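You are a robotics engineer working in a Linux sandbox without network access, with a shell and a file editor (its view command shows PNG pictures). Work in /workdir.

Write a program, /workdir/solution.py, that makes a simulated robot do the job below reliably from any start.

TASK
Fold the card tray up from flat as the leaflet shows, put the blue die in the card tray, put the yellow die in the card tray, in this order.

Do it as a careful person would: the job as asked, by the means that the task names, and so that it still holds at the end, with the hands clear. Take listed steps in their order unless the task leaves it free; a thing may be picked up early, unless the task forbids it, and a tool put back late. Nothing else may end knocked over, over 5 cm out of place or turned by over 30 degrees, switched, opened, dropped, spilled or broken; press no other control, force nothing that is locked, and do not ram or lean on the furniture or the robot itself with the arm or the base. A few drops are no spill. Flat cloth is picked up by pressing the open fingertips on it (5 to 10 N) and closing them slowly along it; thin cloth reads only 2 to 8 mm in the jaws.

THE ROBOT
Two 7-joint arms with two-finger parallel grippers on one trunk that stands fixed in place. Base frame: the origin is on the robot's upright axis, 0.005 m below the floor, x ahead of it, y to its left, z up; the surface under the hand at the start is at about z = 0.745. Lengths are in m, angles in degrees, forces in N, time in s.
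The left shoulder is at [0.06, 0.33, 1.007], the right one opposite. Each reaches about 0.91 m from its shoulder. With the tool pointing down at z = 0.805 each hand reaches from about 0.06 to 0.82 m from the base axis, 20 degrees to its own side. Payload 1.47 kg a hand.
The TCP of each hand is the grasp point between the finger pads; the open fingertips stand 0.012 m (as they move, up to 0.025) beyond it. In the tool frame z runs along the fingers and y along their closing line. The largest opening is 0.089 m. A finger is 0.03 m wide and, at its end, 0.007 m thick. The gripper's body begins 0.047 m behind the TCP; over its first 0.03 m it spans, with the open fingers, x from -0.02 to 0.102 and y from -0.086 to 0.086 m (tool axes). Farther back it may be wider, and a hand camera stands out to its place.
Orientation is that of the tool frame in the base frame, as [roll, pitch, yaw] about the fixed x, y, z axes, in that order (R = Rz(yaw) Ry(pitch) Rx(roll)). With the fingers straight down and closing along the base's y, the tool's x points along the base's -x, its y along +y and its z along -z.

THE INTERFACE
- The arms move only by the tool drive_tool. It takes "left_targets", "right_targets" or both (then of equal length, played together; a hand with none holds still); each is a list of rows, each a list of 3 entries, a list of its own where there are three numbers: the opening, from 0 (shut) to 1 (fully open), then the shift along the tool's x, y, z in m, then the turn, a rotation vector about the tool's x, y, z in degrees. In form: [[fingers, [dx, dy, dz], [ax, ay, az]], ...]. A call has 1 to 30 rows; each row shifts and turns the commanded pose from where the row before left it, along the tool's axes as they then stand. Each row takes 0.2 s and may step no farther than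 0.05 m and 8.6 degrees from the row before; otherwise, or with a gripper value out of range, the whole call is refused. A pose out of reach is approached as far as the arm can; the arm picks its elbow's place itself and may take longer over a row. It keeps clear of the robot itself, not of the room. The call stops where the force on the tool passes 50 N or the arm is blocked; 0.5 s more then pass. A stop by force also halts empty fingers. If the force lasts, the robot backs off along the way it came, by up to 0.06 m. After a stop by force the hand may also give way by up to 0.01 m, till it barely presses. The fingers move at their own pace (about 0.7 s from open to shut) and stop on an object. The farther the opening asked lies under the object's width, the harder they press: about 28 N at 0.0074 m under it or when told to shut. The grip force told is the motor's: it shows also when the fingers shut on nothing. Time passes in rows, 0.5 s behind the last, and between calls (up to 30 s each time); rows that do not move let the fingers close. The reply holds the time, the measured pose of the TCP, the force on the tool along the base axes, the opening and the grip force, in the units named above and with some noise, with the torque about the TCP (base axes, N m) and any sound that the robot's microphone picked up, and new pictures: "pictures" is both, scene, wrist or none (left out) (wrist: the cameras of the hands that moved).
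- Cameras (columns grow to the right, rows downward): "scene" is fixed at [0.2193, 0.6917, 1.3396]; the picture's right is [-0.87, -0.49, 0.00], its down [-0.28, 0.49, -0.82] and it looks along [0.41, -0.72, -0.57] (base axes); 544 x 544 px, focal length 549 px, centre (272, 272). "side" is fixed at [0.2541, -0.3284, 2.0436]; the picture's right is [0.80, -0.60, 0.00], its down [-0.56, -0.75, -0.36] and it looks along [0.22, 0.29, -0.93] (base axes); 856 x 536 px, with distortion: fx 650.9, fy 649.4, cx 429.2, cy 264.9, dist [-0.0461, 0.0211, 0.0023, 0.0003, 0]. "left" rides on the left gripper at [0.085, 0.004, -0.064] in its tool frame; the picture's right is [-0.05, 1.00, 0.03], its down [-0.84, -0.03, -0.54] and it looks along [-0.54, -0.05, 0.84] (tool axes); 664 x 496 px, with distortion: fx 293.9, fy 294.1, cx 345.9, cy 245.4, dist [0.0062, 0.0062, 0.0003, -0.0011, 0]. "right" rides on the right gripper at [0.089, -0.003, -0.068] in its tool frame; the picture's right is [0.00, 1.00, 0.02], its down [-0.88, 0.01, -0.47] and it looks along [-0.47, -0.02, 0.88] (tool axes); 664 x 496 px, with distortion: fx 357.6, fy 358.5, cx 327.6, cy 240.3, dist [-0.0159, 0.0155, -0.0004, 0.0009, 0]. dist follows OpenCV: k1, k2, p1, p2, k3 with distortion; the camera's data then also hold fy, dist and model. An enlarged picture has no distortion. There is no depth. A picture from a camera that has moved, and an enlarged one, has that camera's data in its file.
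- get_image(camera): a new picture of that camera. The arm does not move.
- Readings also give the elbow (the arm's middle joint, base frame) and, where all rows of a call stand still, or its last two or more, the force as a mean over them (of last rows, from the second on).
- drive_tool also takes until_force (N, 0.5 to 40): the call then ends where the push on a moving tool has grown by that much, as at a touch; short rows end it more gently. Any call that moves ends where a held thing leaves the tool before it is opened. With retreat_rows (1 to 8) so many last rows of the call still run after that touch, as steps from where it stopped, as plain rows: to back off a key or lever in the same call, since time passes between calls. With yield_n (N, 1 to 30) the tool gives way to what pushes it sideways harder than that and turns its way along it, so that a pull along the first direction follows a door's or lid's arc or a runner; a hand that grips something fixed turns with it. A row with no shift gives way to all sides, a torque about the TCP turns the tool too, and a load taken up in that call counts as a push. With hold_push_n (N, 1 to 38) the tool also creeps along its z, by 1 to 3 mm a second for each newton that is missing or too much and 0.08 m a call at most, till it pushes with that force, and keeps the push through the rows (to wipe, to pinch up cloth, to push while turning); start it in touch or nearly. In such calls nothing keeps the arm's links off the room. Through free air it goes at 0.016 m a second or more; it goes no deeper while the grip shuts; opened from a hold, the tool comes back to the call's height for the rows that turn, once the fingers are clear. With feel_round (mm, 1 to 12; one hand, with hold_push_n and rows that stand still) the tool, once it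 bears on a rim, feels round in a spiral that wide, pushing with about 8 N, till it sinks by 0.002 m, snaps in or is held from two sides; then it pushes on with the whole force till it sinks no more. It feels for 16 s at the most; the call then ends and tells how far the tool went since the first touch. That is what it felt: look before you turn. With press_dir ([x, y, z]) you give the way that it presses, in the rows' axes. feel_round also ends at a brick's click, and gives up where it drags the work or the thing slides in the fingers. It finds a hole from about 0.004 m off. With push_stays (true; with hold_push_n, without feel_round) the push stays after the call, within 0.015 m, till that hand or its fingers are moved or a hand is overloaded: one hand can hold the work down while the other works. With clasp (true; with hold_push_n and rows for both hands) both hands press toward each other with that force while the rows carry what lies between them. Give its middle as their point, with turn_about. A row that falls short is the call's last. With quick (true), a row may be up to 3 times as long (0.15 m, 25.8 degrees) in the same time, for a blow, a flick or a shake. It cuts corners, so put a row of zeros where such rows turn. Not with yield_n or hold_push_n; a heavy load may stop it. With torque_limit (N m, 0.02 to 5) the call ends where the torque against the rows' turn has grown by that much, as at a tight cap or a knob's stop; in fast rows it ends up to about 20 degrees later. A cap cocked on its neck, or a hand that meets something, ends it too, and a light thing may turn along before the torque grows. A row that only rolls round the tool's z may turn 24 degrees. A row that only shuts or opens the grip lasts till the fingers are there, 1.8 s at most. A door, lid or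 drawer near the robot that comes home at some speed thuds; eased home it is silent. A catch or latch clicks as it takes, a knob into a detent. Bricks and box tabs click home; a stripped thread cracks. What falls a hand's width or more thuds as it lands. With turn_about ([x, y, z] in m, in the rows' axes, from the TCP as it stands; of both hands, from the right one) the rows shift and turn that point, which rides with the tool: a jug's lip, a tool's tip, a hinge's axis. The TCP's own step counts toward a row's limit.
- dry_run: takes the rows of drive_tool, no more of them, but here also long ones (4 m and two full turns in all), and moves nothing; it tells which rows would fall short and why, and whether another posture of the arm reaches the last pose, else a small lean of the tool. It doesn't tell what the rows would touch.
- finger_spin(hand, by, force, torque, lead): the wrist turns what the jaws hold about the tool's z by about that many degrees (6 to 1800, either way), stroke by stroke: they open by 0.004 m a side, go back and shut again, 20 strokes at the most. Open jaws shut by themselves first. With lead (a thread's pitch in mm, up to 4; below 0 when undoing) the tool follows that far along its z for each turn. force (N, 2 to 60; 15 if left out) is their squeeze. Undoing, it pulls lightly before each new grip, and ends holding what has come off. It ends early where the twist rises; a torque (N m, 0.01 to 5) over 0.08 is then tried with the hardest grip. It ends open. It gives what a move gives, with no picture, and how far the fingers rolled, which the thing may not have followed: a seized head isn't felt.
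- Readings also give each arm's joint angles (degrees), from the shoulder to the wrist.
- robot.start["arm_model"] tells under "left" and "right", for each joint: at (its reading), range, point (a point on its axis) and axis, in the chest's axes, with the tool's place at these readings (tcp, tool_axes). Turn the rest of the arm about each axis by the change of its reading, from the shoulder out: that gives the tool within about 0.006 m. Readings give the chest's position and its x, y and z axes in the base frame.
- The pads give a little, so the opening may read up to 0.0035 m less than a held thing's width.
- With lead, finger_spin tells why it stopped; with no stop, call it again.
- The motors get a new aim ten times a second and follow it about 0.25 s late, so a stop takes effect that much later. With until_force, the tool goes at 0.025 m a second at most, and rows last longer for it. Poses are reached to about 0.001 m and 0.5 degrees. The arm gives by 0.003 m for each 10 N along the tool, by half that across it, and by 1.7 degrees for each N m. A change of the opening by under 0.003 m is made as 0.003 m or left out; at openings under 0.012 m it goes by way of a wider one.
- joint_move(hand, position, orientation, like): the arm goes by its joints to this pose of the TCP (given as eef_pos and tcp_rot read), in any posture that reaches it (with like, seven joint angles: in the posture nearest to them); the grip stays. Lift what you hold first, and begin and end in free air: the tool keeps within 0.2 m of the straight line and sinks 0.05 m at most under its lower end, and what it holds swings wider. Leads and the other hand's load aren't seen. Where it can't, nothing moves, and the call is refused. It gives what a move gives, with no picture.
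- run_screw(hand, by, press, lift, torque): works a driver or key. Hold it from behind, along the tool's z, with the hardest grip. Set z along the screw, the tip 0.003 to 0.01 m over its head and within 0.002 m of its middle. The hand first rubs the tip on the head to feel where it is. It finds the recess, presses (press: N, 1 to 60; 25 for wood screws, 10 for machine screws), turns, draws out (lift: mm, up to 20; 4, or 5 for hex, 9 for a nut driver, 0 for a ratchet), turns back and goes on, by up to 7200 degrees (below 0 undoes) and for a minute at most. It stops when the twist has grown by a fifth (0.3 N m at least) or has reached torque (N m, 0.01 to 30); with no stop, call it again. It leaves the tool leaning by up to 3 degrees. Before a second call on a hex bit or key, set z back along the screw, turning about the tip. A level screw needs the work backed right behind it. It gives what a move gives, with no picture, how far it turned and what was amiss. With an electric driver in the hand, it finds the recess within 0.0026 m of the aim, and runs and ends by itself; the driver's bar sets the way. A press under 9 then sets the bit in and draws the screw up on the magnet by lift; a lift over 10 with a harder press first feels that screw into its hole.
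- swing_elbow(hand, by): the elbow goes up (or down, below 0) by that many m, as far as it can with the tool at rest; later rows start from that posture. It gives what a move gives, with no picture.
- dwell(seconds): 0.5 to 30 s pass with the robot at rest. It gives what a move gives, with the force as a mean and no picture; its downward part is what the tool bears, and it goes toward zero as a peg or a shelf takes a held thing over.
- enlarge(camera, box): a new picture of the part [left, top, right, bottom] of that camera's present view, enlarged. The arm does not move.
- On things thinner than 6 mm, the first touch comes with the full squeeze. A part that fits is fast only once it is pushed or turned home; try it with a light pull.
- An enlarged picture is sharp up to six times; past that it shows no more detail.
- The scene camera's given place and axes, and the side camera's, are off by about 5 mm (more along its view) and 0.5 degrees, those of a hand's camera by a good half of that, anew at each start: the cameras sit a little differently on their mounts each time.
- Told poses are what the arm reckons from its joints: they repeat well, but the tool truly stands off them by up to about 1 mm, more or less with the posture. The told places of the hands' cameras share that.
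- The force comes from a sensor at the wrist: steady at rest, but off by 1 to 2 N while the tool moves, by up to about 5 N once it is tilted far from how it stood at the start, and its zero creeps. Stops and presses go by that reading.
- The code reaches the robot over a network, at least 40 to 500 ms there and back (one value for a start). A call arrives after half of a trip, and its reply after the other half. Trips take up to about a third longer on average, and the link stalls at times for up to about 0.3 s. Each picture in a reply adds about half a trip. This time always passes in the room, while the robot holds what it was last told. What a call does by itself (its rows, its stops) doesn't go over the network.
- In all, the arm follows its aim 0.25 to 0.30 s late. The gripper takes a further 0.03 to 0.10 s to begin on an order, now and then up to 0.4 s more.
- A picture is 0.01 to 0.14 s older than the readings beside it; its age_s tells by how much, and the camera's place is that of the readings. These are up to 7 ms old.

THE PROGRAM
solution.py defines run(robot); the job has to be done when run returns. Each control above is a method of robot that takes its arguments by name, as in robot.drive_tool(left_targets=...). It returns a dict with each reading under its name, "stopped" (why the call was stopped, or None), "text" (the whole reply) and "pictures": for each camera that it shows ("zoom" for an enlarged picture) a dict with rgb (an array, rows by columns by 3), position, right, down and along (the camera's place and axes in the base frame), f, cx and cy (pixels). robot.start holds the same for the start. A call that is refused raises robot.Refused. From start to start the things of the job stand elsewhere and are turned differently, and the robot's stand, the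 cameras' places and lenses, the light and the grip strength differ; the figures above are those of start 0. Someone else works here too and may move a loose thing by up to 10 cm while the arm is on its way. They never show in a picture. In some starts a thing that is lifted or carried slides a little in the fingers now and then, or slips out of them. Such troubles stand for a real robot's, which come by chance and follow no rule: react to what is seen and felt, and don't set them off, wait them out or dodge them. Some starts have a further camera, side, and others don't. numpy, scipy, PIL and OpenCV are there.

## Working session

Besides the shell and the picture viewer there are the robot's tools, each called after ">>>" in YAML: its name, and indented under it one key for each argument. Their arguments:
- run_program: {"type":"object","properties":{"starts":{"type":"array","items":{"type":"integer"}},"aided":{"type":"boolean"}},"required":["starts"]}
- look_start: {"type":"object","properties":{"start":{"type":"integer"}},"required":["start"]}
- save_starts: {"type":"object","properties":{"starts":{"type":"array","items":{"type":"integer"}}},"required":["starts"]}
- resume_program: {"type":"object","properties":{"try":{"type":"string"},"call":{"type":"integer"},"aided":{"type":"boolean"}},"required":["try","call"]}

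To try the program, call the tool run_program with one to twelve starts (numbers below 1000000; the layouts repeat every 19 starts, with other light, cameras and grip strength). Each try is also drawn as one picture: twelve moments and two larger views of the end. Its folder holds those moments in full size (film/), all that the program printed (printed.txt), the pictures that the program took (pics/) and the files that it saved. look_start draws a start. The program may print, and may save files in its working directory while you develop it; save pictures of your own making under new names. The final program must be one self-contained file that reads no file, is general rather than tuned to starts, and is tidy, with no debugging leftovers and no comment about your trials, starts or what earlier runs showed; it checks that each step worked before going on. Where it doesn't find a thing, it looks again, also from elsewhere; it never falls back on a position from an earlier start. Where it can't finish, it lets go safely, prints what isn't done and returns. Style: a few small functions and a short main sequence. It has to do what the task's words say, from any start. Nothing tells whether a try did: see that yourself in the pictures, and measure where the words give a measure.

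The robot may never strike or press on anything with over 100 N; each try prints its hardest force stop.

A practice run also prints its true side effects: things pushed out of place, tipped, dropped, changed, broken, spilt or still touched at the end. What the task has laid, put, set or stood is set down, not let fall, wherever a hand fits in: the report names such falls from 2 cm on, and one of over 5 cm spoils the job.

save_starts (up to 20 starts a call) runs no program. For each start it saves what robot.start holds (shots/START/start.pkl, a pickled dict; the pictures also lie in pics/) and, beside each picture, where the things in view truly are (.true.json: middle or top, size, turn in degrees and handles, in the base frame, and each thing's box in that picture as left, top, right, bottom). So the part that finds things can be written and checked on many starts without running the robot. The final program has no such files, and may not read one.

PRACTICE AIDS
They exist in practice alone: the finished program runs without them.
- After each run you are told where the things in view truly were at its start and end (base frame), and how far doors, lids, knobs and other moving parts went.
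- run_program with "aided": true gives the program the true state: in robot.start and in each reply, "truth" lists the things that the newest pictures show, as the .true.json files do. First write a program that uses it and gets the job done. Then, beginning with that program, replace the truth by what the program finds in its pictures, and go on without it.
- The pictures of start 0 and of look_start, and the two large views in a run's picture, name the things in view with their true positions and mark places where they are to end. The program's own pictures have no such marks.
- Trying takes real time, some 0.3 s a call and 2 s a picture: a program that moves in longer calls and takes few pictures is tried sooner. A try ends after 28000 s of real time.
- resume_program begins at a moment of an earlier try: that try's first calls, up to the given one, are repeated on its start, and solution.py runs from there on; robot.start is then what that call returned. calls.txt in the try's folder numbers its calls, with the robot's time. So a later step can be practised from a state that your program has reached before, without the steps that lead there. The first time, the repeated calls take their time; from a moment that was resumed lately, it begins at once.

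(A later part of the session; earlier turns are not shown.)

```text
truly, parts that move: card tray right inner wall turns from 90 (shut) to 0 (open) degrees: 0 at the start, 0 to 109.5 on the way, 85.9 at the end; card tray right wall top turns from 90 (shut) to 0 (open) degrees: 0 at the start, 0 to 98.8 on the way, 93.3 at the end; card tray right outer wall turns from 90 (shut) to 0 (open) degrees: 0 at the start, 0 to 90.6 on the way, 89.5 at the end; card tray right back ear turns from 90 (shut) to 0 (open) degrees: 0 at the start, -36 to 146.3 on the way, 89.5 at the end; card tray left inner wall turns from 90 (shut) to 0 (open) degrees: 0 at the start, 0 to 109.1 on the way, 85.5 at the end; card tray left wall top turns from 90 (shut) to 0 (open) degrees: 0 at the start, 0 to 99.6 on the way, 93.8 at the end; card tray left front ear turns from 90 (shut) to 0 (open) degrees: 0 at the start, -53.2 to 156 on the way, 89.5 at the end; card tray right front ear turns from 90 (shut) to 0 (open) degrees: 0 at the start, -53.2 to 144.1 on the way, 89.5 at the end
lift_end was broken off: stopped in row 6 (right hand): the force on the tool passed its limit at 50 N (the readings are from after the stop); the commanded pose is now the measured one
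carry_die was broken off: the jaws missed the blue die
Done: the tray is folded and both dice lie in it.

start 306: the program ran to its end; ended at 1067 s after 489 calls; force stops 4, the hardest at 50 N; side effects: none; picture: runs/037_start306/film.png
truly, at the start (base frame, m): card tray middle [0.43, -0.056, 0.736], turned -79.0 degrees; blue die middle [0.403, 0.184, 0.746], turned -61.0 degrees; card tray inside top [0.434, -0.056, 0.738], turned -79.0 degrees; yellow die middle [0.468, -0.42, 0.746], turned -54.0 degrees; card tray left back ear middle [0.492, 0.08, 0.736], turned to 0.0 degrees (shut 90.0, open 0.0); card tray left outer wall middle [0.406, 0.066, 0.736], turned to 0.0 degrees (shut 90.0, open 0.0); card tray left wall top middle [0.401, 0.096, 0.736], turned to 0.0 degrees (shut 90.0, open 0.0); card tray left inner wall middle [0.395, 0.124, 0.736], turned to 0.0 degrees (shut 90.0, open 0.0); card tray back wall middle [0.517, -0.039, 0.736], turned to 0.0 degrees (shut 90.0, open 0.0); card tray right inner wall middle [0.466, -0.237, 0.736], turned to 0.0 degrees (shut 90.0, open 0.0); card tray left front ear middle [0.322, 0.047, 0.736], turned to 0.0 degrees (shut 90.0, open 0.0); card tray right wall top middle [0.46, -0.208, 0.736], turned to 0.0 degrees (shut 90.0, open 0.0); card tray right outer wall middle [0.454, -0.179, 0.736], turned to 0.0 degrees (shut 90.0, open 0.0); card tray front wall middle [0.344, -0.073, 0.736], turned to 0.0 degrees (shut 90.0, open 0.0); card tray right back ear middle [0.539, -0.16, 0.736], turned to 0.0 degrees (shut 90.0, open 0.0); card tray right front ear middle [0.369, -0.193, 0.736], turned to 0.0 degrees (shut 90.0, open 0.0)
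truly, at the end (base frame, m): card tray middle [0.388, -0.076, 0.736], turned -92.0 degrees; blue die middle [0.39, -0.055, 0.749], turned -150.0 degrees; card tray inside top [0.392, -0.077, 0.738], turned -92.0 degrees; yellow die middle [0.387, -0.132, 0.749], turned -53.0 degrees; card tray right wall top middle [0.385, -0.172, 0.789], turned to 93.3 degrees (shut 90.0, open 0.0); card tray right outer wall middle [0.385, -0.175, 0.763], turned to 89.5 degrees (shut 90.0, open 0.0); card tray right inner wall middle [0.385, -0.168, 0.763], turned to 85.9 degrees (shut 90.0, open 0.0); card tray left wall top middle [0.391, 0.019, 0.789], turned to 92.6 degrees (shut 90.0, open 0.0); card tray right front ear middle [0.351, -0.17, 0.762], turned to 89.5 degrees (shut 90.0, open 0.0); card tray right back ear middle [0.42, -0.173, 0.762], turned to 89.5 degrees (shut 90.0, open 0.0); card tray left outer wall middle [0.391, 0.022, 0.763], turned to 89.5 degrees (shut 90.0, open 0.0); card tray left inner wall middle [0.391, 0.015, 0.763], turned to 86.6 degrees (shut 90.0, open 0.0); card tray left front ear middle [0.356, 0.02, 0.762], turned to 89.5 degrees (shut 90.0, open 0.0); card tray left back ear middle [0.426, 0.018, 0.762], turned to 89.5 degrees (shut 90.0, open 0.0); card tray front wall middle [0.326, -0.074, 0.763], turned to 89.4 degrees (shut 90.0, open 0.0); card tray back wall middle [0.45, -0.078, 0.763], turned to 89.4 degrees (shut 90.0, open 0.0)
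truly, parts that move: card tray left back ear turns from 90 (shut) to 0 (open) degrees: 0 at the start, -36.2 to 144.7 on the way, 89.5 at the end; card tray left outer wall turns from 90 (shut) to 0 (open) degrees: 0 at the start, 0 to 90.6 on the way, 89.5 at the end; card tray left wall top turns from 90 (shut) to 0 (open) degrees: 0 at the start, 0 to 99.8 on the way, 92.6 at the end; card tray left inner wall turns from 90 (shut) to 0 (open) degrees: 0 at the start, 0 to 108.6 on the way, 86.6 at the end; card tray back wall turns from 90 (shut) to 0 (open) degrees: 0 at the start, 0 to 148.7 on the way, 89.4 at the end; card tray right inner wall turns from 90 (shut) to 0 (open) degrees: 0 at the start, 0 to 108.2 on the way, 85.9 at the end; card tray left front ear turns from 90 (shut) to 0 (open) degrees: 0 at the start, -41.2 to 157.3 on the way, 89.5 at the end; card tray right wall top turns from 90 (shut) to 0 (open) degrees: 0 at the start, 0 to 99 on the way, 93.3 at the end
roll_end was broken off: stopped in row 1 (left hand): the force on the tool passed its limit at 50 N (the readings are from after the stop); the commanded pose is now the measured one
roll_end was broken off: stopped in row 1 (left hand): the force on the tool passed its limit at 50 N (the readings are from after the stop); the commanded pose is now the measured one
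roll_end was broken off: stopped in row 1 (left hand): the force on the tool passed its limit at 50 N (the readings are from after the stop); the commanded pose is now the measured one
roll_end was broken off: stopped in row 1 (left hand): the force on the tool passed its limit at 50 N (the readings are from after the stop); the commanded pose is now the measured one
Done: the tray is folded and both dice lie in it.
```

```bash
cd /workdir && ls && cat b.sh && cat runs/037_start303/log.txt | head -120
```

```text
b.sh
b1.sh
b2.sh
data.py
e1.py
e10.py
e11.py
e12.py
e13.py
e14.py
e15.py
e2.py
e3.py
e4.py
e5.py
e6.py
e7.py
e8.py
e9.py
ed.py
final.py
final_035.py
ik.py
last.sh
lib0.py
lib1.py
log.sh
mock.py
mont.py
ov.py
p1_base.py
p2_tray.py
p3_old.py
p3_see.py
p4_fold.py
p5_main.py
pics
rect.py
runs
shots
solution.py
start0
t1.py
t2.py
t3.py
t4.py
t5.py
t6.py
t7.py
t8.py
top.py
tr.py
tr.sh
tw.py
v1.py
x1.py
x2.py
x3.py
y1.py
y2.py
y3.py
# sh b.sh [extra files]: final.py = tidy program; solution.py = final.py + extras
python - <<'P'
open('final.py','w').write('\n\n\n'.join(open(f).read().strip('\n') for f in('p1_base.py','p2_tray.py','p3_see.py','p4_fold.py','p5_main.py'))+'\n')
P
cat final.py "$@" > solution.py; python -m pyflakes final.py 2>/dev/null; python -c "import solution"; awk 'length>100{print FILENAME": "FNR" long"}' final.py; wc -l final.py
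11  420,-36,-16 s0.32 0 0 | 0 0 0 0 | 0 0 0 | 0 0 0
15  420,-37,-16 s0.48 0 0 | 0 0 0 0 | 0 0 0 | 0 0 0
z 738.4 edge [ -0.05 234.21] [411. 203.] [531.  53.] [ 2.6  1.9  2.4 -0.2 -0.2  0.2] [-0.9 -0.3  3.1 -0.2  0.3 -0. ]
26 drag_blank [ 404. -195.  738.] 408,-187,-7 s0.49 0 0 | 0 0 0 0 | 0 0 0 | 0 0 0
36 drag_blank [ 404. -195.  738.] 406,-191,-4 s0.49 0 0 | 0 0 0 0 | 0 0 0 | 0 0 0
61 lift_wall front 408,-192,-3 s0.49 40 0 | 0 0 0 0 | 0 0 0 | 0 0 0
78 bend_wall front 154 409,-193,-3 s0.48 89 0 | 0 0 0 0 | 0 0 0 | 0 0 0
103 lift_wall back 409,-196,-4 s0.45 88 40 | 0 0 0 0 | 0 0 0 | 0 0 0
118 bend_wall back 158 410,-197,-4 s0.43 88 91 | 0 0 0 0 | 0 0 0 | 0 0 0
138 fold_ear left front 410,-197,-4 s0.47 85 91 | 88 0 0 0 | 0 0 0 | 0 0 0
158 fold_ear left back 411,-197,-4 s0.45 85 87 | 88 91 0 0 | 0 0 0 | 0 0 0
178 fold_ear right front 415,-197,-4 s0.45 83 87 | 88 91 92 0 | 0 0 0 | 0 0 0
197 fold_ear right back 413,-197,-6 s0.45 83 79 | 88 91 92 93 | 0 0 0 | 0 0 0
206 slide_tray [ 407. -235.  738.] 404,-234,-0 s0.42 89 80 | 88 91 92 93 | 0 0 0 | 0 0 0
  !! lift_end was broken off: stopped in row 6 (right hand): the force on the tool passed its limit at 50 N (the readings are from after the stop); the commanded pose is now t
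215 lift_end left 404,-235,-1 s0.44 89 80 | 88 91 92 93 | 0 0 0 | 0 0 0
245 lift_end left 403,-235,-1 s0.45 87 80 | 88 91 92 93 | 48 0 0 | 0 0 0
254 slide_tray [ 404. -195.  738.] 402,-195,-0 s0.44 89 80 | 88 91 92 93 | 48 0 0 | 0 0 0
282 lift_end right 402,-195,-0 s0.43 89 80 | 88 91 92 93 | 48 0 0 | 48 0 0
297 bend_wall back 104 400,-196,-2 s0.44 89 92 | 88 91 92 93 | 48 0 0 | 48 0 0
336 roll_end left 400,-194,-2 s0.44 88 91 | 88 91 92 93 | 90 88 92 | 48 0 0
374 roll_end right 400,-196,-2 s0.37 88 88 | 88 91 92 93 | 90 88 92 | 90 88 92
377 blue [413. 205.] [  0. 401.]
  !! carry_die was broken off: the jaws missed the blue die
385 carry_die left blue [ 0 22] 0 400,-196,-2 s0.40 88 88 | 88 91 92 93 | 90 88 92 | 90 88 92
391 blue [417. 305.] [  1. 501.]
404 carry_die left blue [ 0 22] 0 400,-196,-2 s0.40 88 88 | 88 91 92 93 | 90 88 92 | 90 88 92
407 blue [ 400. -173.] [-1. 23.]
421 yellow [ 487. -380.] [  93. -181.]
433 carry_die right yellow [  0. -55.] -90 400,-196,-2 s0.41 88 88 | 88 91 92 93 | 90 88 92 | 90 88 92
436 yellow [ 398. -251.] [ -0. -55.]
  !! Done: the tray is folded and both dice lie in it.
```

```bash
cd /workdir && cat final.py
```

```text
"""Fold the card tray up from flat, then put the blue and the yellow die in it.

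Lengths are in mm, angles in degrees, forces in N.  The tray's frame has its
origin on the table under the middle of the floor, x across the tray away
from the robot, y along it to the left and z up.
"""
from collections import namedtuple
from contextlib import suppress
from functools import partial

import cv2
import numpy as np
from scipy.optimize import least_squares
from scipy.spatial.transform import Rotation


def rot(axes, angles):
    return Rotation.from_euler(axes, angles, degrees=True).as_matrix()


def cos(angle):
    return np.cos(np.radians(angle))


def sin(angle):
    return np.sin(np.radians(angle))


def distance(a, b):
    return np.linalg.norm(a - b)


SIDE = {'left': 1, 'right': -1}
WALL = {'front': -1, 'back': 1}
OTHER = {'left': 'right', 'right': 'left'}
DOWN = np.diag([-1.0, 1.0, -1.0])
# Leaning outward like this, a hand's camera looks straight down.
SLANT = {hand: rot('zx', [90 * s, -30 * s]) @ DOWN for hand, s in SIDE.items()}
POSTURE = [20, -10, -20, 120, 28, 74, -100]  # elbow up, wrist free to turn both ways
SPAN = 88.7  # full opening of the jaws
SHUT = 0.03  # opening at which the fingers serve as one
GIVE = 0.7  # sideways give of an arm, mm per N
TOUCHED, LET_GO = 'as much as', 'left the tool'  # how the robot words these stops

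Pose = namedtuple('Pose', 'tcp turn opening')


class Failed(Exception):
    """A step did not come out as it should."""


# ------------------------------------------------------------------ arms

def finger_length(opening):
    """How far the fingertips stand beyond the TCP."""
    return np.sqrt(55 ** 2 - (35.465 - (1 - opening) * 44.3) ** 2) - 30.04


def tip_pose(point, turn, opening, corner=0):
    """The pose with the fingertips, or their corner along tool x, at point."""
    return Pose(point - turn @ [corner, 0, finger_length(opening)], turn, opening)


def difference(start, goal):
    """Shift and rotation vector from start to goal, in the tool's axes."""
    turn = Rotation.from_matrix(start.turn.T @ goal.turn).as_rotvec(degrees=True)
    return start.turn.T @ (goal.tcp - start.tcp), turn


def as_row(start, goal):
    shift, turn = difference(start, goal)
    return [float(goal.opening), (shift / 1000).tolist(), turn.tolist()]


def rows_between(start, goal, step):
    shift, turn = difference(start, goal)
    return max(np.linalg.norm(shift) / step, np.linalg.norm(turn) / 8)


def blend(start, goal, share):
    turn = Rotation.from_rotvec(difference(start, goal)[1] * share, degrees=True)
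    return Pose(start.tcp + (goal.tcp - start.tcp) * share,
                start.turn @ turn.as_matrix(), goal.opening)


class Arms:
    """Drives the hands through poses given in the base frame."""

    def __init__(self, robot):
        self.robot = robot
        self.reply = robot.start
        self.aim = {hand: self.pose(hand) for hand in SIDE}
        self.lens = {hand: (robot.start['pictures'][hand]['position'] * 1000 - tcp) @ turn
                     for hand, (tcp, turn, _) in self.aim.items()}

    def call(self, control, **arguments):
        try:
            self.reply = getattr(self.robot, control)(**arguments)
        except self.robot.Refused as refusal:
            self.sync(*SIDE)
            raise Failed(refusal) from None

    def pose(self, hand):
        return Pose(np.array(self.reply[hand + '_eef_pos']) * 1000,
                    rot('xyz', self.reply[hand + '_tcp_rot']),
                    np.clip(self.gap(hand) / SPAN, 0, 1))

    def gap(self, hand):
        return self.reply[hand + '_opening'] * 1000

    def force(self, hand):
        return np.array(self.reply[hand + '_ft_force'])

    def tip(self, hand, corner=0):
        tcp, turn, opening = self.pose(hand)
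        return tcp + turn @ [corner, 0, finger_length(opening)]

    def sync(self, *hands):
        for hand in hands:
            self.aim[hand] = self.pose(hand)._replace(opening=self.aim[hand].opening)

    def shifted(self, hand, shift):
        return self.aim[hand]._replace(tcp=self.aim[hand].tcp + shift)

    def play(self, paths, step=40, **options):
        """Move the hands together along their paths; True if a touch ended it."""
        track = [[self.aim[hand] for hand in paths]]
        for goals in zip(*paths.values()):
            legs = list(zip(track[-1], goals))
            count = int(max(rows_between(*leg, step) for leg in legs)) + 1
            track += [[blend(*leg, (k + 1) / count) for leg in legs] for k in range(count)]
        while len(track) > 1:
            rows = {}
            for hand, poses in zip(paths, zip(*track[:31])):
                rows[hand + '_targets'] = list(map(as_row, poses, poses[1:]))
                self.aim[hand] = poses[-1]
            self.call('drive_tool', **rows, **options)
            if self.reply['stopped']:
                return self.after_stop(list(paths), track[1:], step, options)
            if any(distance(self.pose(hand).tcp, self.aim[hand].tcp) > 35 for hand in paths):
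                self.sync(*paths)
                raise Failed('a hand fell short of its aim')
            track = track[30:]
        return False

    def after_stop(self, hands, track, step, options):
        why = self.reply['stopped']
        self.sync(*hands)
        if TOUCHED in why:
            return True
        if LET_GO not in why:
            raise Failed(why)
        # This stop also comes when a hand merely ceases to press: go on.
        reached = np.argmin([sum(rows_between(self.aim[hand], pose, step)
                                 for hand, pose in zip(hands, row)) for row in track[:30]])
        return self.play(dict(zip(hands, zip(*track[reached:]))), step, **options)

    def move(self, hand, *poses, **options):
        return self.play({hand: poses}, **options)

    def swing(self, hand, pose):
        """Go to a pose in free air by the joints, ending in the working posture."""
        angles = Rotation.from_matrix(pose.turn).as_euler('xyz', degrees=True)
        with suppress(Failed):  # without a way by the joints, the present posture must do
            self.call('joint_move', hand=hand, position=(pose.tcp / 1000).tolist(),
                      orientation=angles.tolist(), like=POSTURE)
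        self.sync(hand)

    def touch(self, hand, pose, force, step=2):
        if not self.move(hand, pose, step=step, until_force=force):
            raise Failed('the %s hand felt nothing where it should have' % hand)

    def press(self, hand, force, shift=(0, 0, 0)):
        """Keep a hand that is in touch pressing down, shifted sideways a little."""
        _, turn, opening = self.aim[hand]
        rows = [[opening, (turn.T @ shift * share / 1000).tolist(), [0, 0, 0]]
                for share in (1 / 3, 1 / 3, 1 / 3, 0, 0, 0)]
        self.call('drive_tool', **{hand + '_targets': rows}, hold_push_n=force,
                  push_stays=True, press_dir=(-turn[2]).tolist())
        self.sync(hand)
        if LET_GO in (self.reply['stopped'] or '') and np.any(shift):
            self.press(hand, force)
        elif self.reply['stopped']:
            raise Failed(self.reply['stopped'])

    def rise(self, hand, height):
        """Ease off whatever the hand touches and lift its tips to that height."""
        if self.tip(hand)[2] < height - 20:
            self.move(hand, self.shifted(hand, [0, 0, 18]), step=5)
            self.move(hand, self.shifted(hand, [0, 0, height - self.tip(hand)[2]]))

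    def let_go(self, hand):
        """Open the jaws a little if they squeeze."""
        if self.reply[hand + '_grasp_force'] > 5:
            opening = min(1, (self.gap(hand) + 16) / SPAN)
            self.move(hand, *[self.aim[hand]._replace(opening=opening)] * 3)

    def viewpoint(self, hand, point, turn=None):
        """The pose that puts a hand's camera at point."""
        turn = SLANT[hand] if turn is None else turn
        return Pose(point - turn @ self.lens[hand], turn, 1)

    def wait(self, seconds):
        self.call('dwell', seconds=seconds)


# ------------------------------------------------------------------ tray

# One quarter of the flat blank: each panel's parent, crease and cut edge.
PANELS = {
    'floor': (None, None, []),
    '{end} slots': ('floor', None,
                    [(19.5, 89.3), (45.3, 89.3), (45.3, 94), (19.5, 94), (19.5, 89.3)]),
    '{wall} wall': ('floor', [(61.5, 89), (61.5, 0)], [(114, 0), (114, 95.2)]),
    '{end} {wall} ear': ('{wall} wall', [(65, 95.2), (112, 95.2)],
                         [(112.3, 95.2), (110, 127), (96.5, 152), (68.5, 152)]),
    '{end} outer wall': ('floor', [(0, 98), (60, 98)], [(62.7, 98), (62.7, 151.3)]),
    '{end} wall top': ('{end} outer wall', [(0, 151.3), (58, 151.3)], []),
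    '{end} inner wall': ('{end} wall top', [(0, 158), (58, 158)],
                         [(58.7, 158), (55.7, 208.8), (43, 208.8), (42, 212),
                          (22, 212), (21, 208.8), (0, 208.8)]),
}
# Where the visible corner of a squarely bent crease lies from its axis.
CORNERS = {'{wall} wall': (1, 0, 1), '{end} wall top': (0, -1, -1),
           '{end} inner wall': (0, -1, -1)}
CARD = 3  # thickness
RIM = 54  # height of the standing walls


def chop(line, z):
    """Cut a polyline at height z into pieces about 8 mm long: (n, 2, 3) end points."""
    pieces = []
    for start, end in zip(line, line[1:]):
        count = int(np.hypot(*np.subtract(end, start)) / 8 + 0.5)
        points = np.linspace([*start, z], [*end, z], count + 1)
        pieces += zip(points, points[1:])
    return np.reshape(pieces, (-1, 2, 3))


CUTS = {panel: chop(cut, CARD) for panel, (_, _, cut) in PANELS.items()}
CREASES = {panel: chop(crease, CARD / 2) for panel, (_, crease, _) in PANELS.items() if crease}
QUARTERS = [(panel.format(end=end, wall=wall), panel, end, wall)
            for panel in PANELS for end in SIDE for wall in WALL]


class Tray:
    """Where the tray lies and how far each of its creases is bent."""

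    def __init__(self, origin, yaw=0, bend=None):
        self.origin = np.array(origin, float)
        self.yaw = yaw
        self.bend = bend or {name: 0 for name, *_ in QUARTERS}

    def moved(self, x, y, yaw):
        return Tray(self.origin + [x, y, 0], self.yaw + yaw, dict(self.bend))

    def bent(self, bend):
        return Tray(self.origin, self.yaw, {**self.bend, **bend})

    def curl(self, end):
        return self.bend[end + ' wall top'] + self.bend[end + ' inner wall']

    def shut(self, end):
        """Note that an end wall is locked, which also pulls the long walls upright."""
        self.bend.update({end + ' outer wall': 89.5, end + ' wall top': 88,
                          end + ' inner wall': 92, 'front wall': 88.5, 'back wall': 88.5})

    def holds(self, point):
        return (abs(self.local(point)[:2]) < [55, 85]).all()

    def point(self, point):
        return self.origin + np.dot(point, rot('z', self.yaw).T)

    def local(self, point):
        return (point - self.origin) @ rot('z', self.yaw)

    def pose(self, point, turn=DOWN, opening=SHUT, corner=0):
        return tip_pose(self.point(point), rot('z', self.yaw) @ turn, opening, corner)

    def in_sight(self):
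        """The panels that no curled end flap covers."""
        return {name for name, _, end, _ in QUARTERS if 'wall' in name or self.curl(end) < 70}

    def edges(self, names):
        """The named panels' cut edges and sharp creases, as pieces in the base frame."""
        found = []
        for name, panel, end, wall in QUARTERS:
            if name not in names:
                continue
            pieces = self.flat_edges(panel, self.bend[name])
            while PANELS[panel][1]:
                angle = self.bend[panel.format(end=end, wall=wall)]
                start, stop = CREASES[panel][0]
                axis = (stop - start) / np.linalg.norm(stop - start)
                pieces = start + (pieces - start) @ cv2.Rodrigues(axis * np.radians(angle))[0].T
                panel = PANELS[panel][0]
            found.append(pieces * [WALL[wall], SIDE[end], 1])
        return self.point(np.concatenate(found))

    @staticmethod
    def flat_edges(panel, angle):
        pieces = [CUTS[panel]]
        if angle > 20 and '{wall}' in panel:  # seen edge-on, both faces show
            pieces.append(CUTS[panel] - [0, 0, CARD])
        if angle > 70 and panel in CORNERS:
            pieces.append(CREASES[panel] + np.multiply(CORNERS[panel], CARD / 2))
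        return np.concatenate(pieces)


# ------------------------------------------------------------------ seeing

CELL = 2  # top views of the table cover this grid
GRID = np.stack(np.meshgrid(np.arange(100, 960, CELL), np.arange(-680, 680, CELL),
                            indexing='ij'), axis=-1)
# Each die's rough width and its tint, as weights of log red, green and blue.
DICE = {'blue': (54, (-1, 0, 1)), 'yellow': (40, (0.5, 0.5, -1))}
DIE_TOP = 20


class View:
    """A hand camera's picture, its told place corrected by a shift and a small turn."""

    def __init__(self, picture, correction):
        self.picture = picture
        self.correction = correction
        self.colour = np.log(cv2.GaussianBlur(picture['rgb'].astype(np.float32), (0, 0), 0.6) + 10)
        warmth = self.colour[..., 0] - self.colour[..., 2]
        self.shade = np.dstack([self.colour.mean(axis=2), 1.5 * warmth])

    def project(self, points):
        camera = self.picture
        axes = np.array([camera['right'], camera['down'], camera['along']]).T
        rays = (points - camera['position'] * 1000) @ axes - self.correction[:3]
        rays = rays @ cv2.Rodrigues(np.radians(self.correction[3:]))[0]
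        x, y = np.moveaxis(rays[..., :2] / np.maximum(rays[..., 2:], 1), -1, 0)
        k1, k2, p1, p2, k3 = camera.get('dist', np.zeros(5))
        r2 = np.minimum(x * x + y * y, 2.5)
        gain = 1 + r2 * (k1 + r2 * (k2 + r2 * k3)) + 2 * (p1 * y + p2 * x)
        return np.stack([camera['cx'] + camera['f'] * (x * gain + p2 * r2),
                         camera['cy'] + camera.get('fy', camera['f']) * (y * gain + p1 * r2)], -1)

    def top_view(self, image, z):
        return sample(image, self.project(np.dstack([GRID, np.full(GRID.shape[:2], z)])))

    def line_field(self, z):
        """Edges in the top view at height z, as (cos, sin) of twice their direction."""
        top = cv2.GaussianBlur(self.top_view(self.shade, z), (0, 0), 0.8)
        along = (cv2.Sobel(top, -1, 1, 0) - 1j * cv2.Sobel(top, -1, 0, 1)) / 8
        field = np.nan_to_num((along ** 2).sum(axis=2))
        field /= abs(field) + 0.03 ** 2
        return np.dstack([field.real, field.imag])

    def contrast(self, pieces):
        """The contrast across each piece of an edge, and the pieces' normals in the picture."""
        ends = self.project(pieces)
        run = ends[:, 1] - ends[:, 0]
        length = np.linalg.norm(run, axis=1) + 1e-6
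        normals = run[:, ::-1] * [1, -1] / length[:, None]
        pixels = np.linspace(ends[:, 0], ends[:, 1], 11)[1::2]
< truncated lines 360-645 >
... 3, z + 2), (out, z), y=along), step=6)
    arms.move('right', pose((55, 40), y=-45), pose((112, 40), y=-45), step=8)
    arms.move('right', pose((112, 90), y=-80), pose((60, 120), y=-170))


def bend_wall(job, wall, far):
    """Bend a raised long wall over to that angle and let it spring back."""
    arms, side = job.arms, WALL[wall]
    pose = partial(pushing, job.tray, 0, side, 0.45, y=-45)

    def arc(*angles):
        return [pose((61.5 + 52 * cos(angle), min(40, 52 * sin(angle) - 5)) if angle < 90
                     else (61.5 + 40 * cos(angle), 1.5 + 40 * sin(angle))) for angle in angles]

    now = job.tray.bend[wall + ' wall']
    pin(job, 'left', 45, 5 * side)
    arms.move('right', pose((120, 110), y=-150), pose((120, 90)),
              pose((120, min(40, 52 * sin(now - 8) - 5))))
    arms.move('right', *arc(*np.linspace(now - 8, far, 9)), step=7)
    arms.wait(10)
    arms.move('right', *arc(*np.linspace(far, 70, 7)), pose((105, 45)), step=5)
    arms.move('right', pose((105, 90), y=-80), pose((60, 120), y=-170))


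def fold_ear(job, hand, wall):
    """Sweep an ear round into the tray, well past square."""
    arms, tray = job.arms, job.tray
    mirror = np.array([WALL[wall], SIDE[hand], 1])

    def sweep(angle, z=12):
        x = 65 - 34 * sin(angle) + 1.5 * cos(angle) + 16 * np.clip(2 * cos(angle), -1, 1)
        y = 95 + 34 * cos(angle) + 1.5 * sin(angle) + 9 * np.clip(3 * sin(angle), 0, 1)
        return tray.pose(mirror * [x, y, z])

    pin(job, OTHER[hand], 46)
    arms.move(hand, *(tray.pose(mirror * [120, 110, z]) for z in (90, 12)))
    for angle in 0, 60, 115:
        arms.move(hand, sweep(angle), sweep(angle + 30), step=8)
    arms.wait(5)
    arms.move(hand, sweep(120), sweep(90), sweep(70), sweep(70, 90), step=15)


def lift_end(job, hand):
    """Raise an end flap and fold it against the ears."""
    arms = job.arms
    pose = partial(pushing, job.tray, 90 * SIDE[hand], 1, 0.62)
    pin(job, OTHER[hand], 42)
    catch_edge(arms, hand, pose, 212, 4, 12)
    for out, z, pitch in ((205, 10, 12), (198, 22, 35), (194, 32, 38), (188, 43, 38), (181, 56, 38),
                          (164, 76, 32), (145, 72, 25), (120, 70, 25), (95, 70, 25)):
        arms.move(hand, pose((out, z), pitch=pitch), step=8)
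    arms.wait(3)
    arms.move(hand, pose((170, 70), pitch=25), pose((210, 80), pitch=25), step=20)


def straddling(tray, hand, inner, outer):
    """The pose with the two pads' tips at these (y, z) across an end wall."""
    out, up = np.subtract(outer, inner)
    y, z = np.add(inner, outer) / 2
    turn = rot('x', SIDE[hand] * np.degrees(np.arctan2(up, out))) @ DOWN
    return tray.pose([0, SIDE[hand] * y, z], turn, np.hypot(out, up) / SPAN)


def roll_end(job, hand):
    """Roll an end flap over the ears and press its tabs into their slots.

    One finger curls the inner wall down while the other backs the outer wall.
    """
    arms, tray, side = job.arms, job.tray, SIDE[hand]
    pose = partial(straddling, tray, hand)
    pin(job, OTHER[hand], 34, force=22)
    if tray.curl(hand) < 60:
        over = (200, 75), (165, 78), (137, 93), (108, 100), (84, 96), (74, 85)
    else:
        over = (200, 72), (110, 72), (88, 74)
    over = [pose((y, z), (y + 29, z - 34)) for y, z in ((215, 130), *over)]
    arms.move(hand, *over[:2])
    arms.move(hand, *over[2:], pose((69, 77), (104, 46)), pose((67, 67), (103, 42)), step=5)
    for tips in ((66, 57, 102, 37), (66, 48, 101, 32), (66, 39, 100.5, 28), (69, 30, 100, 24),
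                 (70, 20, 100, 17), (70, 10, 100, 10), (72, 14, 102, 14), (77, 16, 102, 16),
                 (82, 18, 102, 18), (86, 20, 102, 20)):
        arms.move(hand, pose(tips[:2], tips[2:]), step=4)
    arms.move(hand, *[tray.pose([0, 95 * side, 22], DOWN, 0)] * 3)
    if arms.gap(hand) > 12:  # the tabs stub on the floor: rock them free
        for lean in 12, 0:
            arms.move(hand, tray.pose([0, 95 * side, 24], rot('x', -lean * side) @ DOWN, 0))
    gap, middle = arms.gap(hand), tray.local(arms.tip(hand))[1]
    if gap < 12:
        arms.move(hand, tray.pose([0, 102 * side, 21], DOWN, 0))
        for y, z in (107, 20), (108, 9), (95, 14):
            arms.move(hand, tray.pose([0, y * side, z], DOWN, 0.16), step=4)
    arms.move(hand, *[tray.pose([0, 95 * side, 20], DOWN, min(1, (gap + 22) / SPAN))] * 3)
    arms.rise(hand, tray.origin[2] + 110)
    if gap > 12:
        raise Failed('the inner wall did not come down')
    seat_end(job, hand, middle)


def seat_end(job, hand, middle):
    """Press a rolled end wall home from above; its height tells whether the tabs hold."""
    arms, tray = job.arms, job.tray
    high, low, deep = (tray.pose([0, middle - 3.6 * SIDE[hand], z], DOWN, 0) for z in (110, 95, 46))
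    arms.move(hand, high, high, low)
    arms.touch(hand, deep, 3, step=4)
    if tray.local(arms.tip(hand))[2] > RIM + 8:
        raise Failed('the end wall sprang open')
    arms.move(hand, arms.shifted(hand, [0, 0, -15]), step=2)
    tray.shut(hand)


# ------------------------------------------------------------------ dice

def carry_die(job, hand, name, place, yaw):
    """Pick a die up and set it down at that place on the tray's floor, the hand at that yaw."""
    arms, tray, die = job.arms, job.tray, job.dice[name]
    width = DICE[name][0]

    def over(point, yaw, z, gap=-22):
        point = np.append(point[:2], tray.origin[2] + z)
        pose = tip_pose(point, rot('z', tray.yaw + yaw) @ DOWN, width / SPAN)
        return pose._replace(opening=np.clip((width + gap) / SPAN, 0, 1))

    def check_grip():
        job.dice[name] = np.append(arms.tip(hand)[:2], die[2])
        if arms.gap(hand) < width - 8:
            raise Failed('the %s die slipped out' % name)

    beyond_end = abs(tray.local(die)[1]) > 130
    source, target = (die, 90 * SIDE[hand] * beyond_end), (tray.point([*place, 0]), yaw)
    arms.move(hand, over(*source, 110, 34), over(*source, 70, 34))
    if arms.move(hand, over(*source, 3, 34), step=5, until_force=8):
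        raise Failed('a finger landed on something')
    arms.move(hand, over(*source, 3, 8 - width))
    if arms.gap(hand) < 15:
        raise Failed('the jaws missed the %s die' % name)
    width = arms.gap(hand)
    for start, goal in (source, target), (target, source):  # back, if the way in is blocked
        for pose in over(*start, 78), over(*goal, 78):
            arms.move(hand, pose, step=15)
            check_grip()
        touched = arms.move(hand, over(*goal, -3), step=4, until_force=5)
        check_grip()
        if not touched or tray.local(arms.tip(hand))[2] < 22:
            break
    arms.move(hand, arms.aim[hand]._replace(opening=(width + 10) / SPAN))


# ------------------------------------------------------------------ the job

TABLE = 740  # the table's height, roughly, until it has been felt


class Job:
    """The arms, and all that has been seen and felt so far."""

    def __init__(self, robot):
        self.arms = Arms(robot)
        self.tray = Tray([0, 0, TABLE])
        self.dice = {}
        self.table_edge = None
        self.correction = {hand: np.zeros(6) for hand in SIDE}
        self.strain = {}  # how far a pressing hand's aim has been shifted sideways


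def photograph(job, points, turn=None):
    """Views from the hands' cameras, put at these points."""
    paths = {hand: [job.arms.viewpoint(hand, point, turn)] for hand, point in points.items()}
    job.arms.play(paths)
    job.arms.play(paths, pictures='wrist')
    job.arms.sync(*paths)
    return [View(job.arms.reply['pictures'][hand], job.correction[hand]) for hand in paths]


def either_side(point, x, y, z):
    return {hand: point + [x, y * side, z] for hand, side in SIDE.items()}


def look(job, handled=None):
    """Find the tray again, and the angle of the crease just handled."""
    for offset in (0, 85, 300), (-70, 110, 380):
        views = photograph(job, either_side(job.tray.origin, *offset))
        with suppress(Failed):
            job.tray = fit_tray(views, job.tray, handled)
            return views
    raise Failed('the tray is not to be seen')


def find_blank(job):
    """Look the table over from high up till the flat blank shows."""
    for hand, point in either_side(job.tray.origin, 470, 190, 410).items():
        job.arms.swing(hand, job.arms.viewpoint(hand, point))
    for x in 470, 600, 380:
        views = photograph(job, either_side(job.tray.origin, x, 190, 410))
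        with suppress(Failed):
            job.tray = search_tray(views, job.tray, job.tray.in_sight())
            return views
    raise Failed('the flat tray is not to be seen')


def survey(job):
    """Find the blank, the table and the dice, and true up the cameras."""
    first = [View(job.arms.reply['pictures'][hand], job.correction[hand]) for hand in SIDE]
    wide = find_blank(job)
    feel_table(job)
    withdraw(job, 'right')
    above = look(job)
    aslant = photograph(job, either_side(job.tray.origin, -170, 115, 300), DOWN)
    job.correction = calibrate(dict(zip(SIDE, zip(above, aslant))), job.tray)
    job.table_edge = find_table_edge(wide, job.tray)
    look(job)
    for name in DICE:
        found = find_die(first + wide + aslant, name, job.tray.origin)
        job.dice[name] = sweep_for_die(job, name) if found is None else found


def sweep_for_die(job, name):
    """Look for a die all round the tray."""
    views = [view for x, y in ((-60, 100), (-60, 330), (110, 330), (110, 100))
             for view in photograph(job, either_side(job.tray.origin, x, y, 330))]
    found = find_die(views, name, job.tray.origin)
    if found is None:
        raise Failed('the %s die is not to be seen' % name)
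    return found


def seek_die(job, name):
    """Find a die again, from straight above it; returns the hand on its side."""
    for _ in range(4):
        last = job.dice[name]
        hand = 'left' if last[1] > job.tray.origin[1] else 'right'
        job.arms.move(OTHER[hand], parked(job.tray, OTHER[hand]))
        found = find_die(photograph(job, {hand: last + [0, 0, 280]}), name, last)
        if found is None or distance(found, last) > 120:
            found = sweep_for_die(job, name)
        job.dice[name] = found
        if distance(found, last) < 40:
            return hand
    raise Failed('the %s die cannot be placed in the pictures' % name)


def withdraw(job, worker):
    """Take the working hand away, then the one that holds the tray."""
    arms, holder, height = job.arms, OTHER[worker], job.tray.origin[2] + 125
    arms.rise(worker, height)
    arms.move(worker, parked(job.tray, worker))
    if holder in job.strain:
        arms.move(holder, arms.shifted(holder, [0, 0, 18] - job.strain.pop(holder)), step=5)
    arms.rise(holder, height)


def attempt(job, worker, action, *arguments):
    """Carry an action out and get the hands clear, however it went."""
    try:
        action(job, *arguments)
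    except Failed as trouble:
        print('%s was broken off: %s' % (action.__name__, trouble))
        job.arms.let_go(worker)
    withdraw(job, worker)


def work_place(job, margin, end):
    """A place within easy reach, that far behind the table's edge and clear of the dice.

    The named end gets room for a hand as well.
    """
    y = -35
    for hand in sorted(SIDE, key=lambda hand: hand == end):
        side, room = SIDE[hand], 288 if hand == end else 248
        for die in job.dice.values():
            if side * (die[1] - job.tray.origin[1]) > 0:
                y = side * min(side * y, side * die[1] - room)
    edge = job.table_edge(y)
    return np.array([np.clip(500, edge + margin, edge + 160), y, job.tray.origin[2]])


def arrange(job, action, margin, end=None):
    """Bring the tray to its work place by that action."""
    for _ in range(4):
        goal = work_place(job, margin, end)
        if abs(goal - job.tray.origin).max() < 11 and abs(job.tray.yaw) < 5:
            return
        attempt(job, 'left', action, goal)
        look(job)
    if distance(goal, job.tray.origin) > 40 or abs(job.tray.yaw) > 15:
        raise Failed('the tray cannot be brought within reach')


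def fold(job, name, least, worker, action, *arguments):
    """Repeat an action till the named crease stays bent at least that far."""
    for _ in range(4):
        if job.tray.bend[name] >= least:
            return
        attempt(job, worker, action, *arguments)
        look(job, name)
    if job.tray.bend[name] < least - 8:
        raise Failed('the %s does not stay folded' % name)


def close_end(job, end):
    """Set the long walls upright and roll an end wall in, till its tabs hold."""
    for _ in range(6):
        for wall in WALL:
            if job.tray.bend[wall + ' wall'] < 85:
                attempt(job, 'right', bend_wall, wall, 104)
                look(job)
        attempt(job, end, roll_end, end)
        if job.tray.curl(end) == 180:
            look(job)
            return
        look(job, end + ' outer wall')
    raise Failed('the %s end does not lock' % end)


def fold_tray(job):
    survey(job)
    arrange(job, drag_blank, 135)
    for wall in WALL:
        fold(job, wall + ' wall', 25, 'right', lift_wall, wall)
        fold(job, wall + ' wall', 78, 'right', bend_wall, wall, 156 + 2 * WALL[wall])
        arrange(job, slide_tray, 88)
    for end in SIDE:
        for wall in WALL:
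            fold(job, '%s %s ear' % (end, wall), 72, end, fold_ear, end, wall)
    for end in SIDE:
        arrange(job, slide_tray, 88, end)
        fold(job, end + ' outer wall', 35, end, lift_end, end)
    for end in SIDE:
        close_end(job, end)


def put_die(job, name):
    """Carry a die over till it is seen lying in the tray."""
    for _ in range(6):
        hand = seek_die(job, name)
        if job.tray.holds(job.dice[name]):
            return
        taken = [job.tray.local(die)[1] for die in job.dice.values() if job.tray.holds(die)]
        if taken:  # the far end is free, for jaws that close across the tray
            place, yaw = (0, -np.copysign(55, taken[0])), 90 * SIDE[hand]
        else:
            place, yaw = (0, 22 * SIDE[hand]), 0
        attempt(job, hand, carry_die, hand, name, place, yaw)
        look(job)
    raise Failed('the %s die does not get into the tray' % name)


def run(robot):
    job = Job(robot)
    steps = [('fold the card tray', fold_tray),
             ('put the blue die in the tray', partial(put_die, name='blue')),
             ('put the yellow die in the tray', partial(put_die, name='yellow'))]
    for done, (_, step) in enumerate(steps):
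        try:
            step(job)
        except Failed as trouble:
            for hand in SIDE:
                with suppress(Failed):
                    job.arms.let_go(hand)
                    job.arms.rise(hand, job.tray.origin[2] + 125)
            print('Not done: %s (%s).' % (', '.join(what for what, _ in steps[done:]), trouble))
            return
    print('Done: the tray is folded and both dice lie in it.')
```

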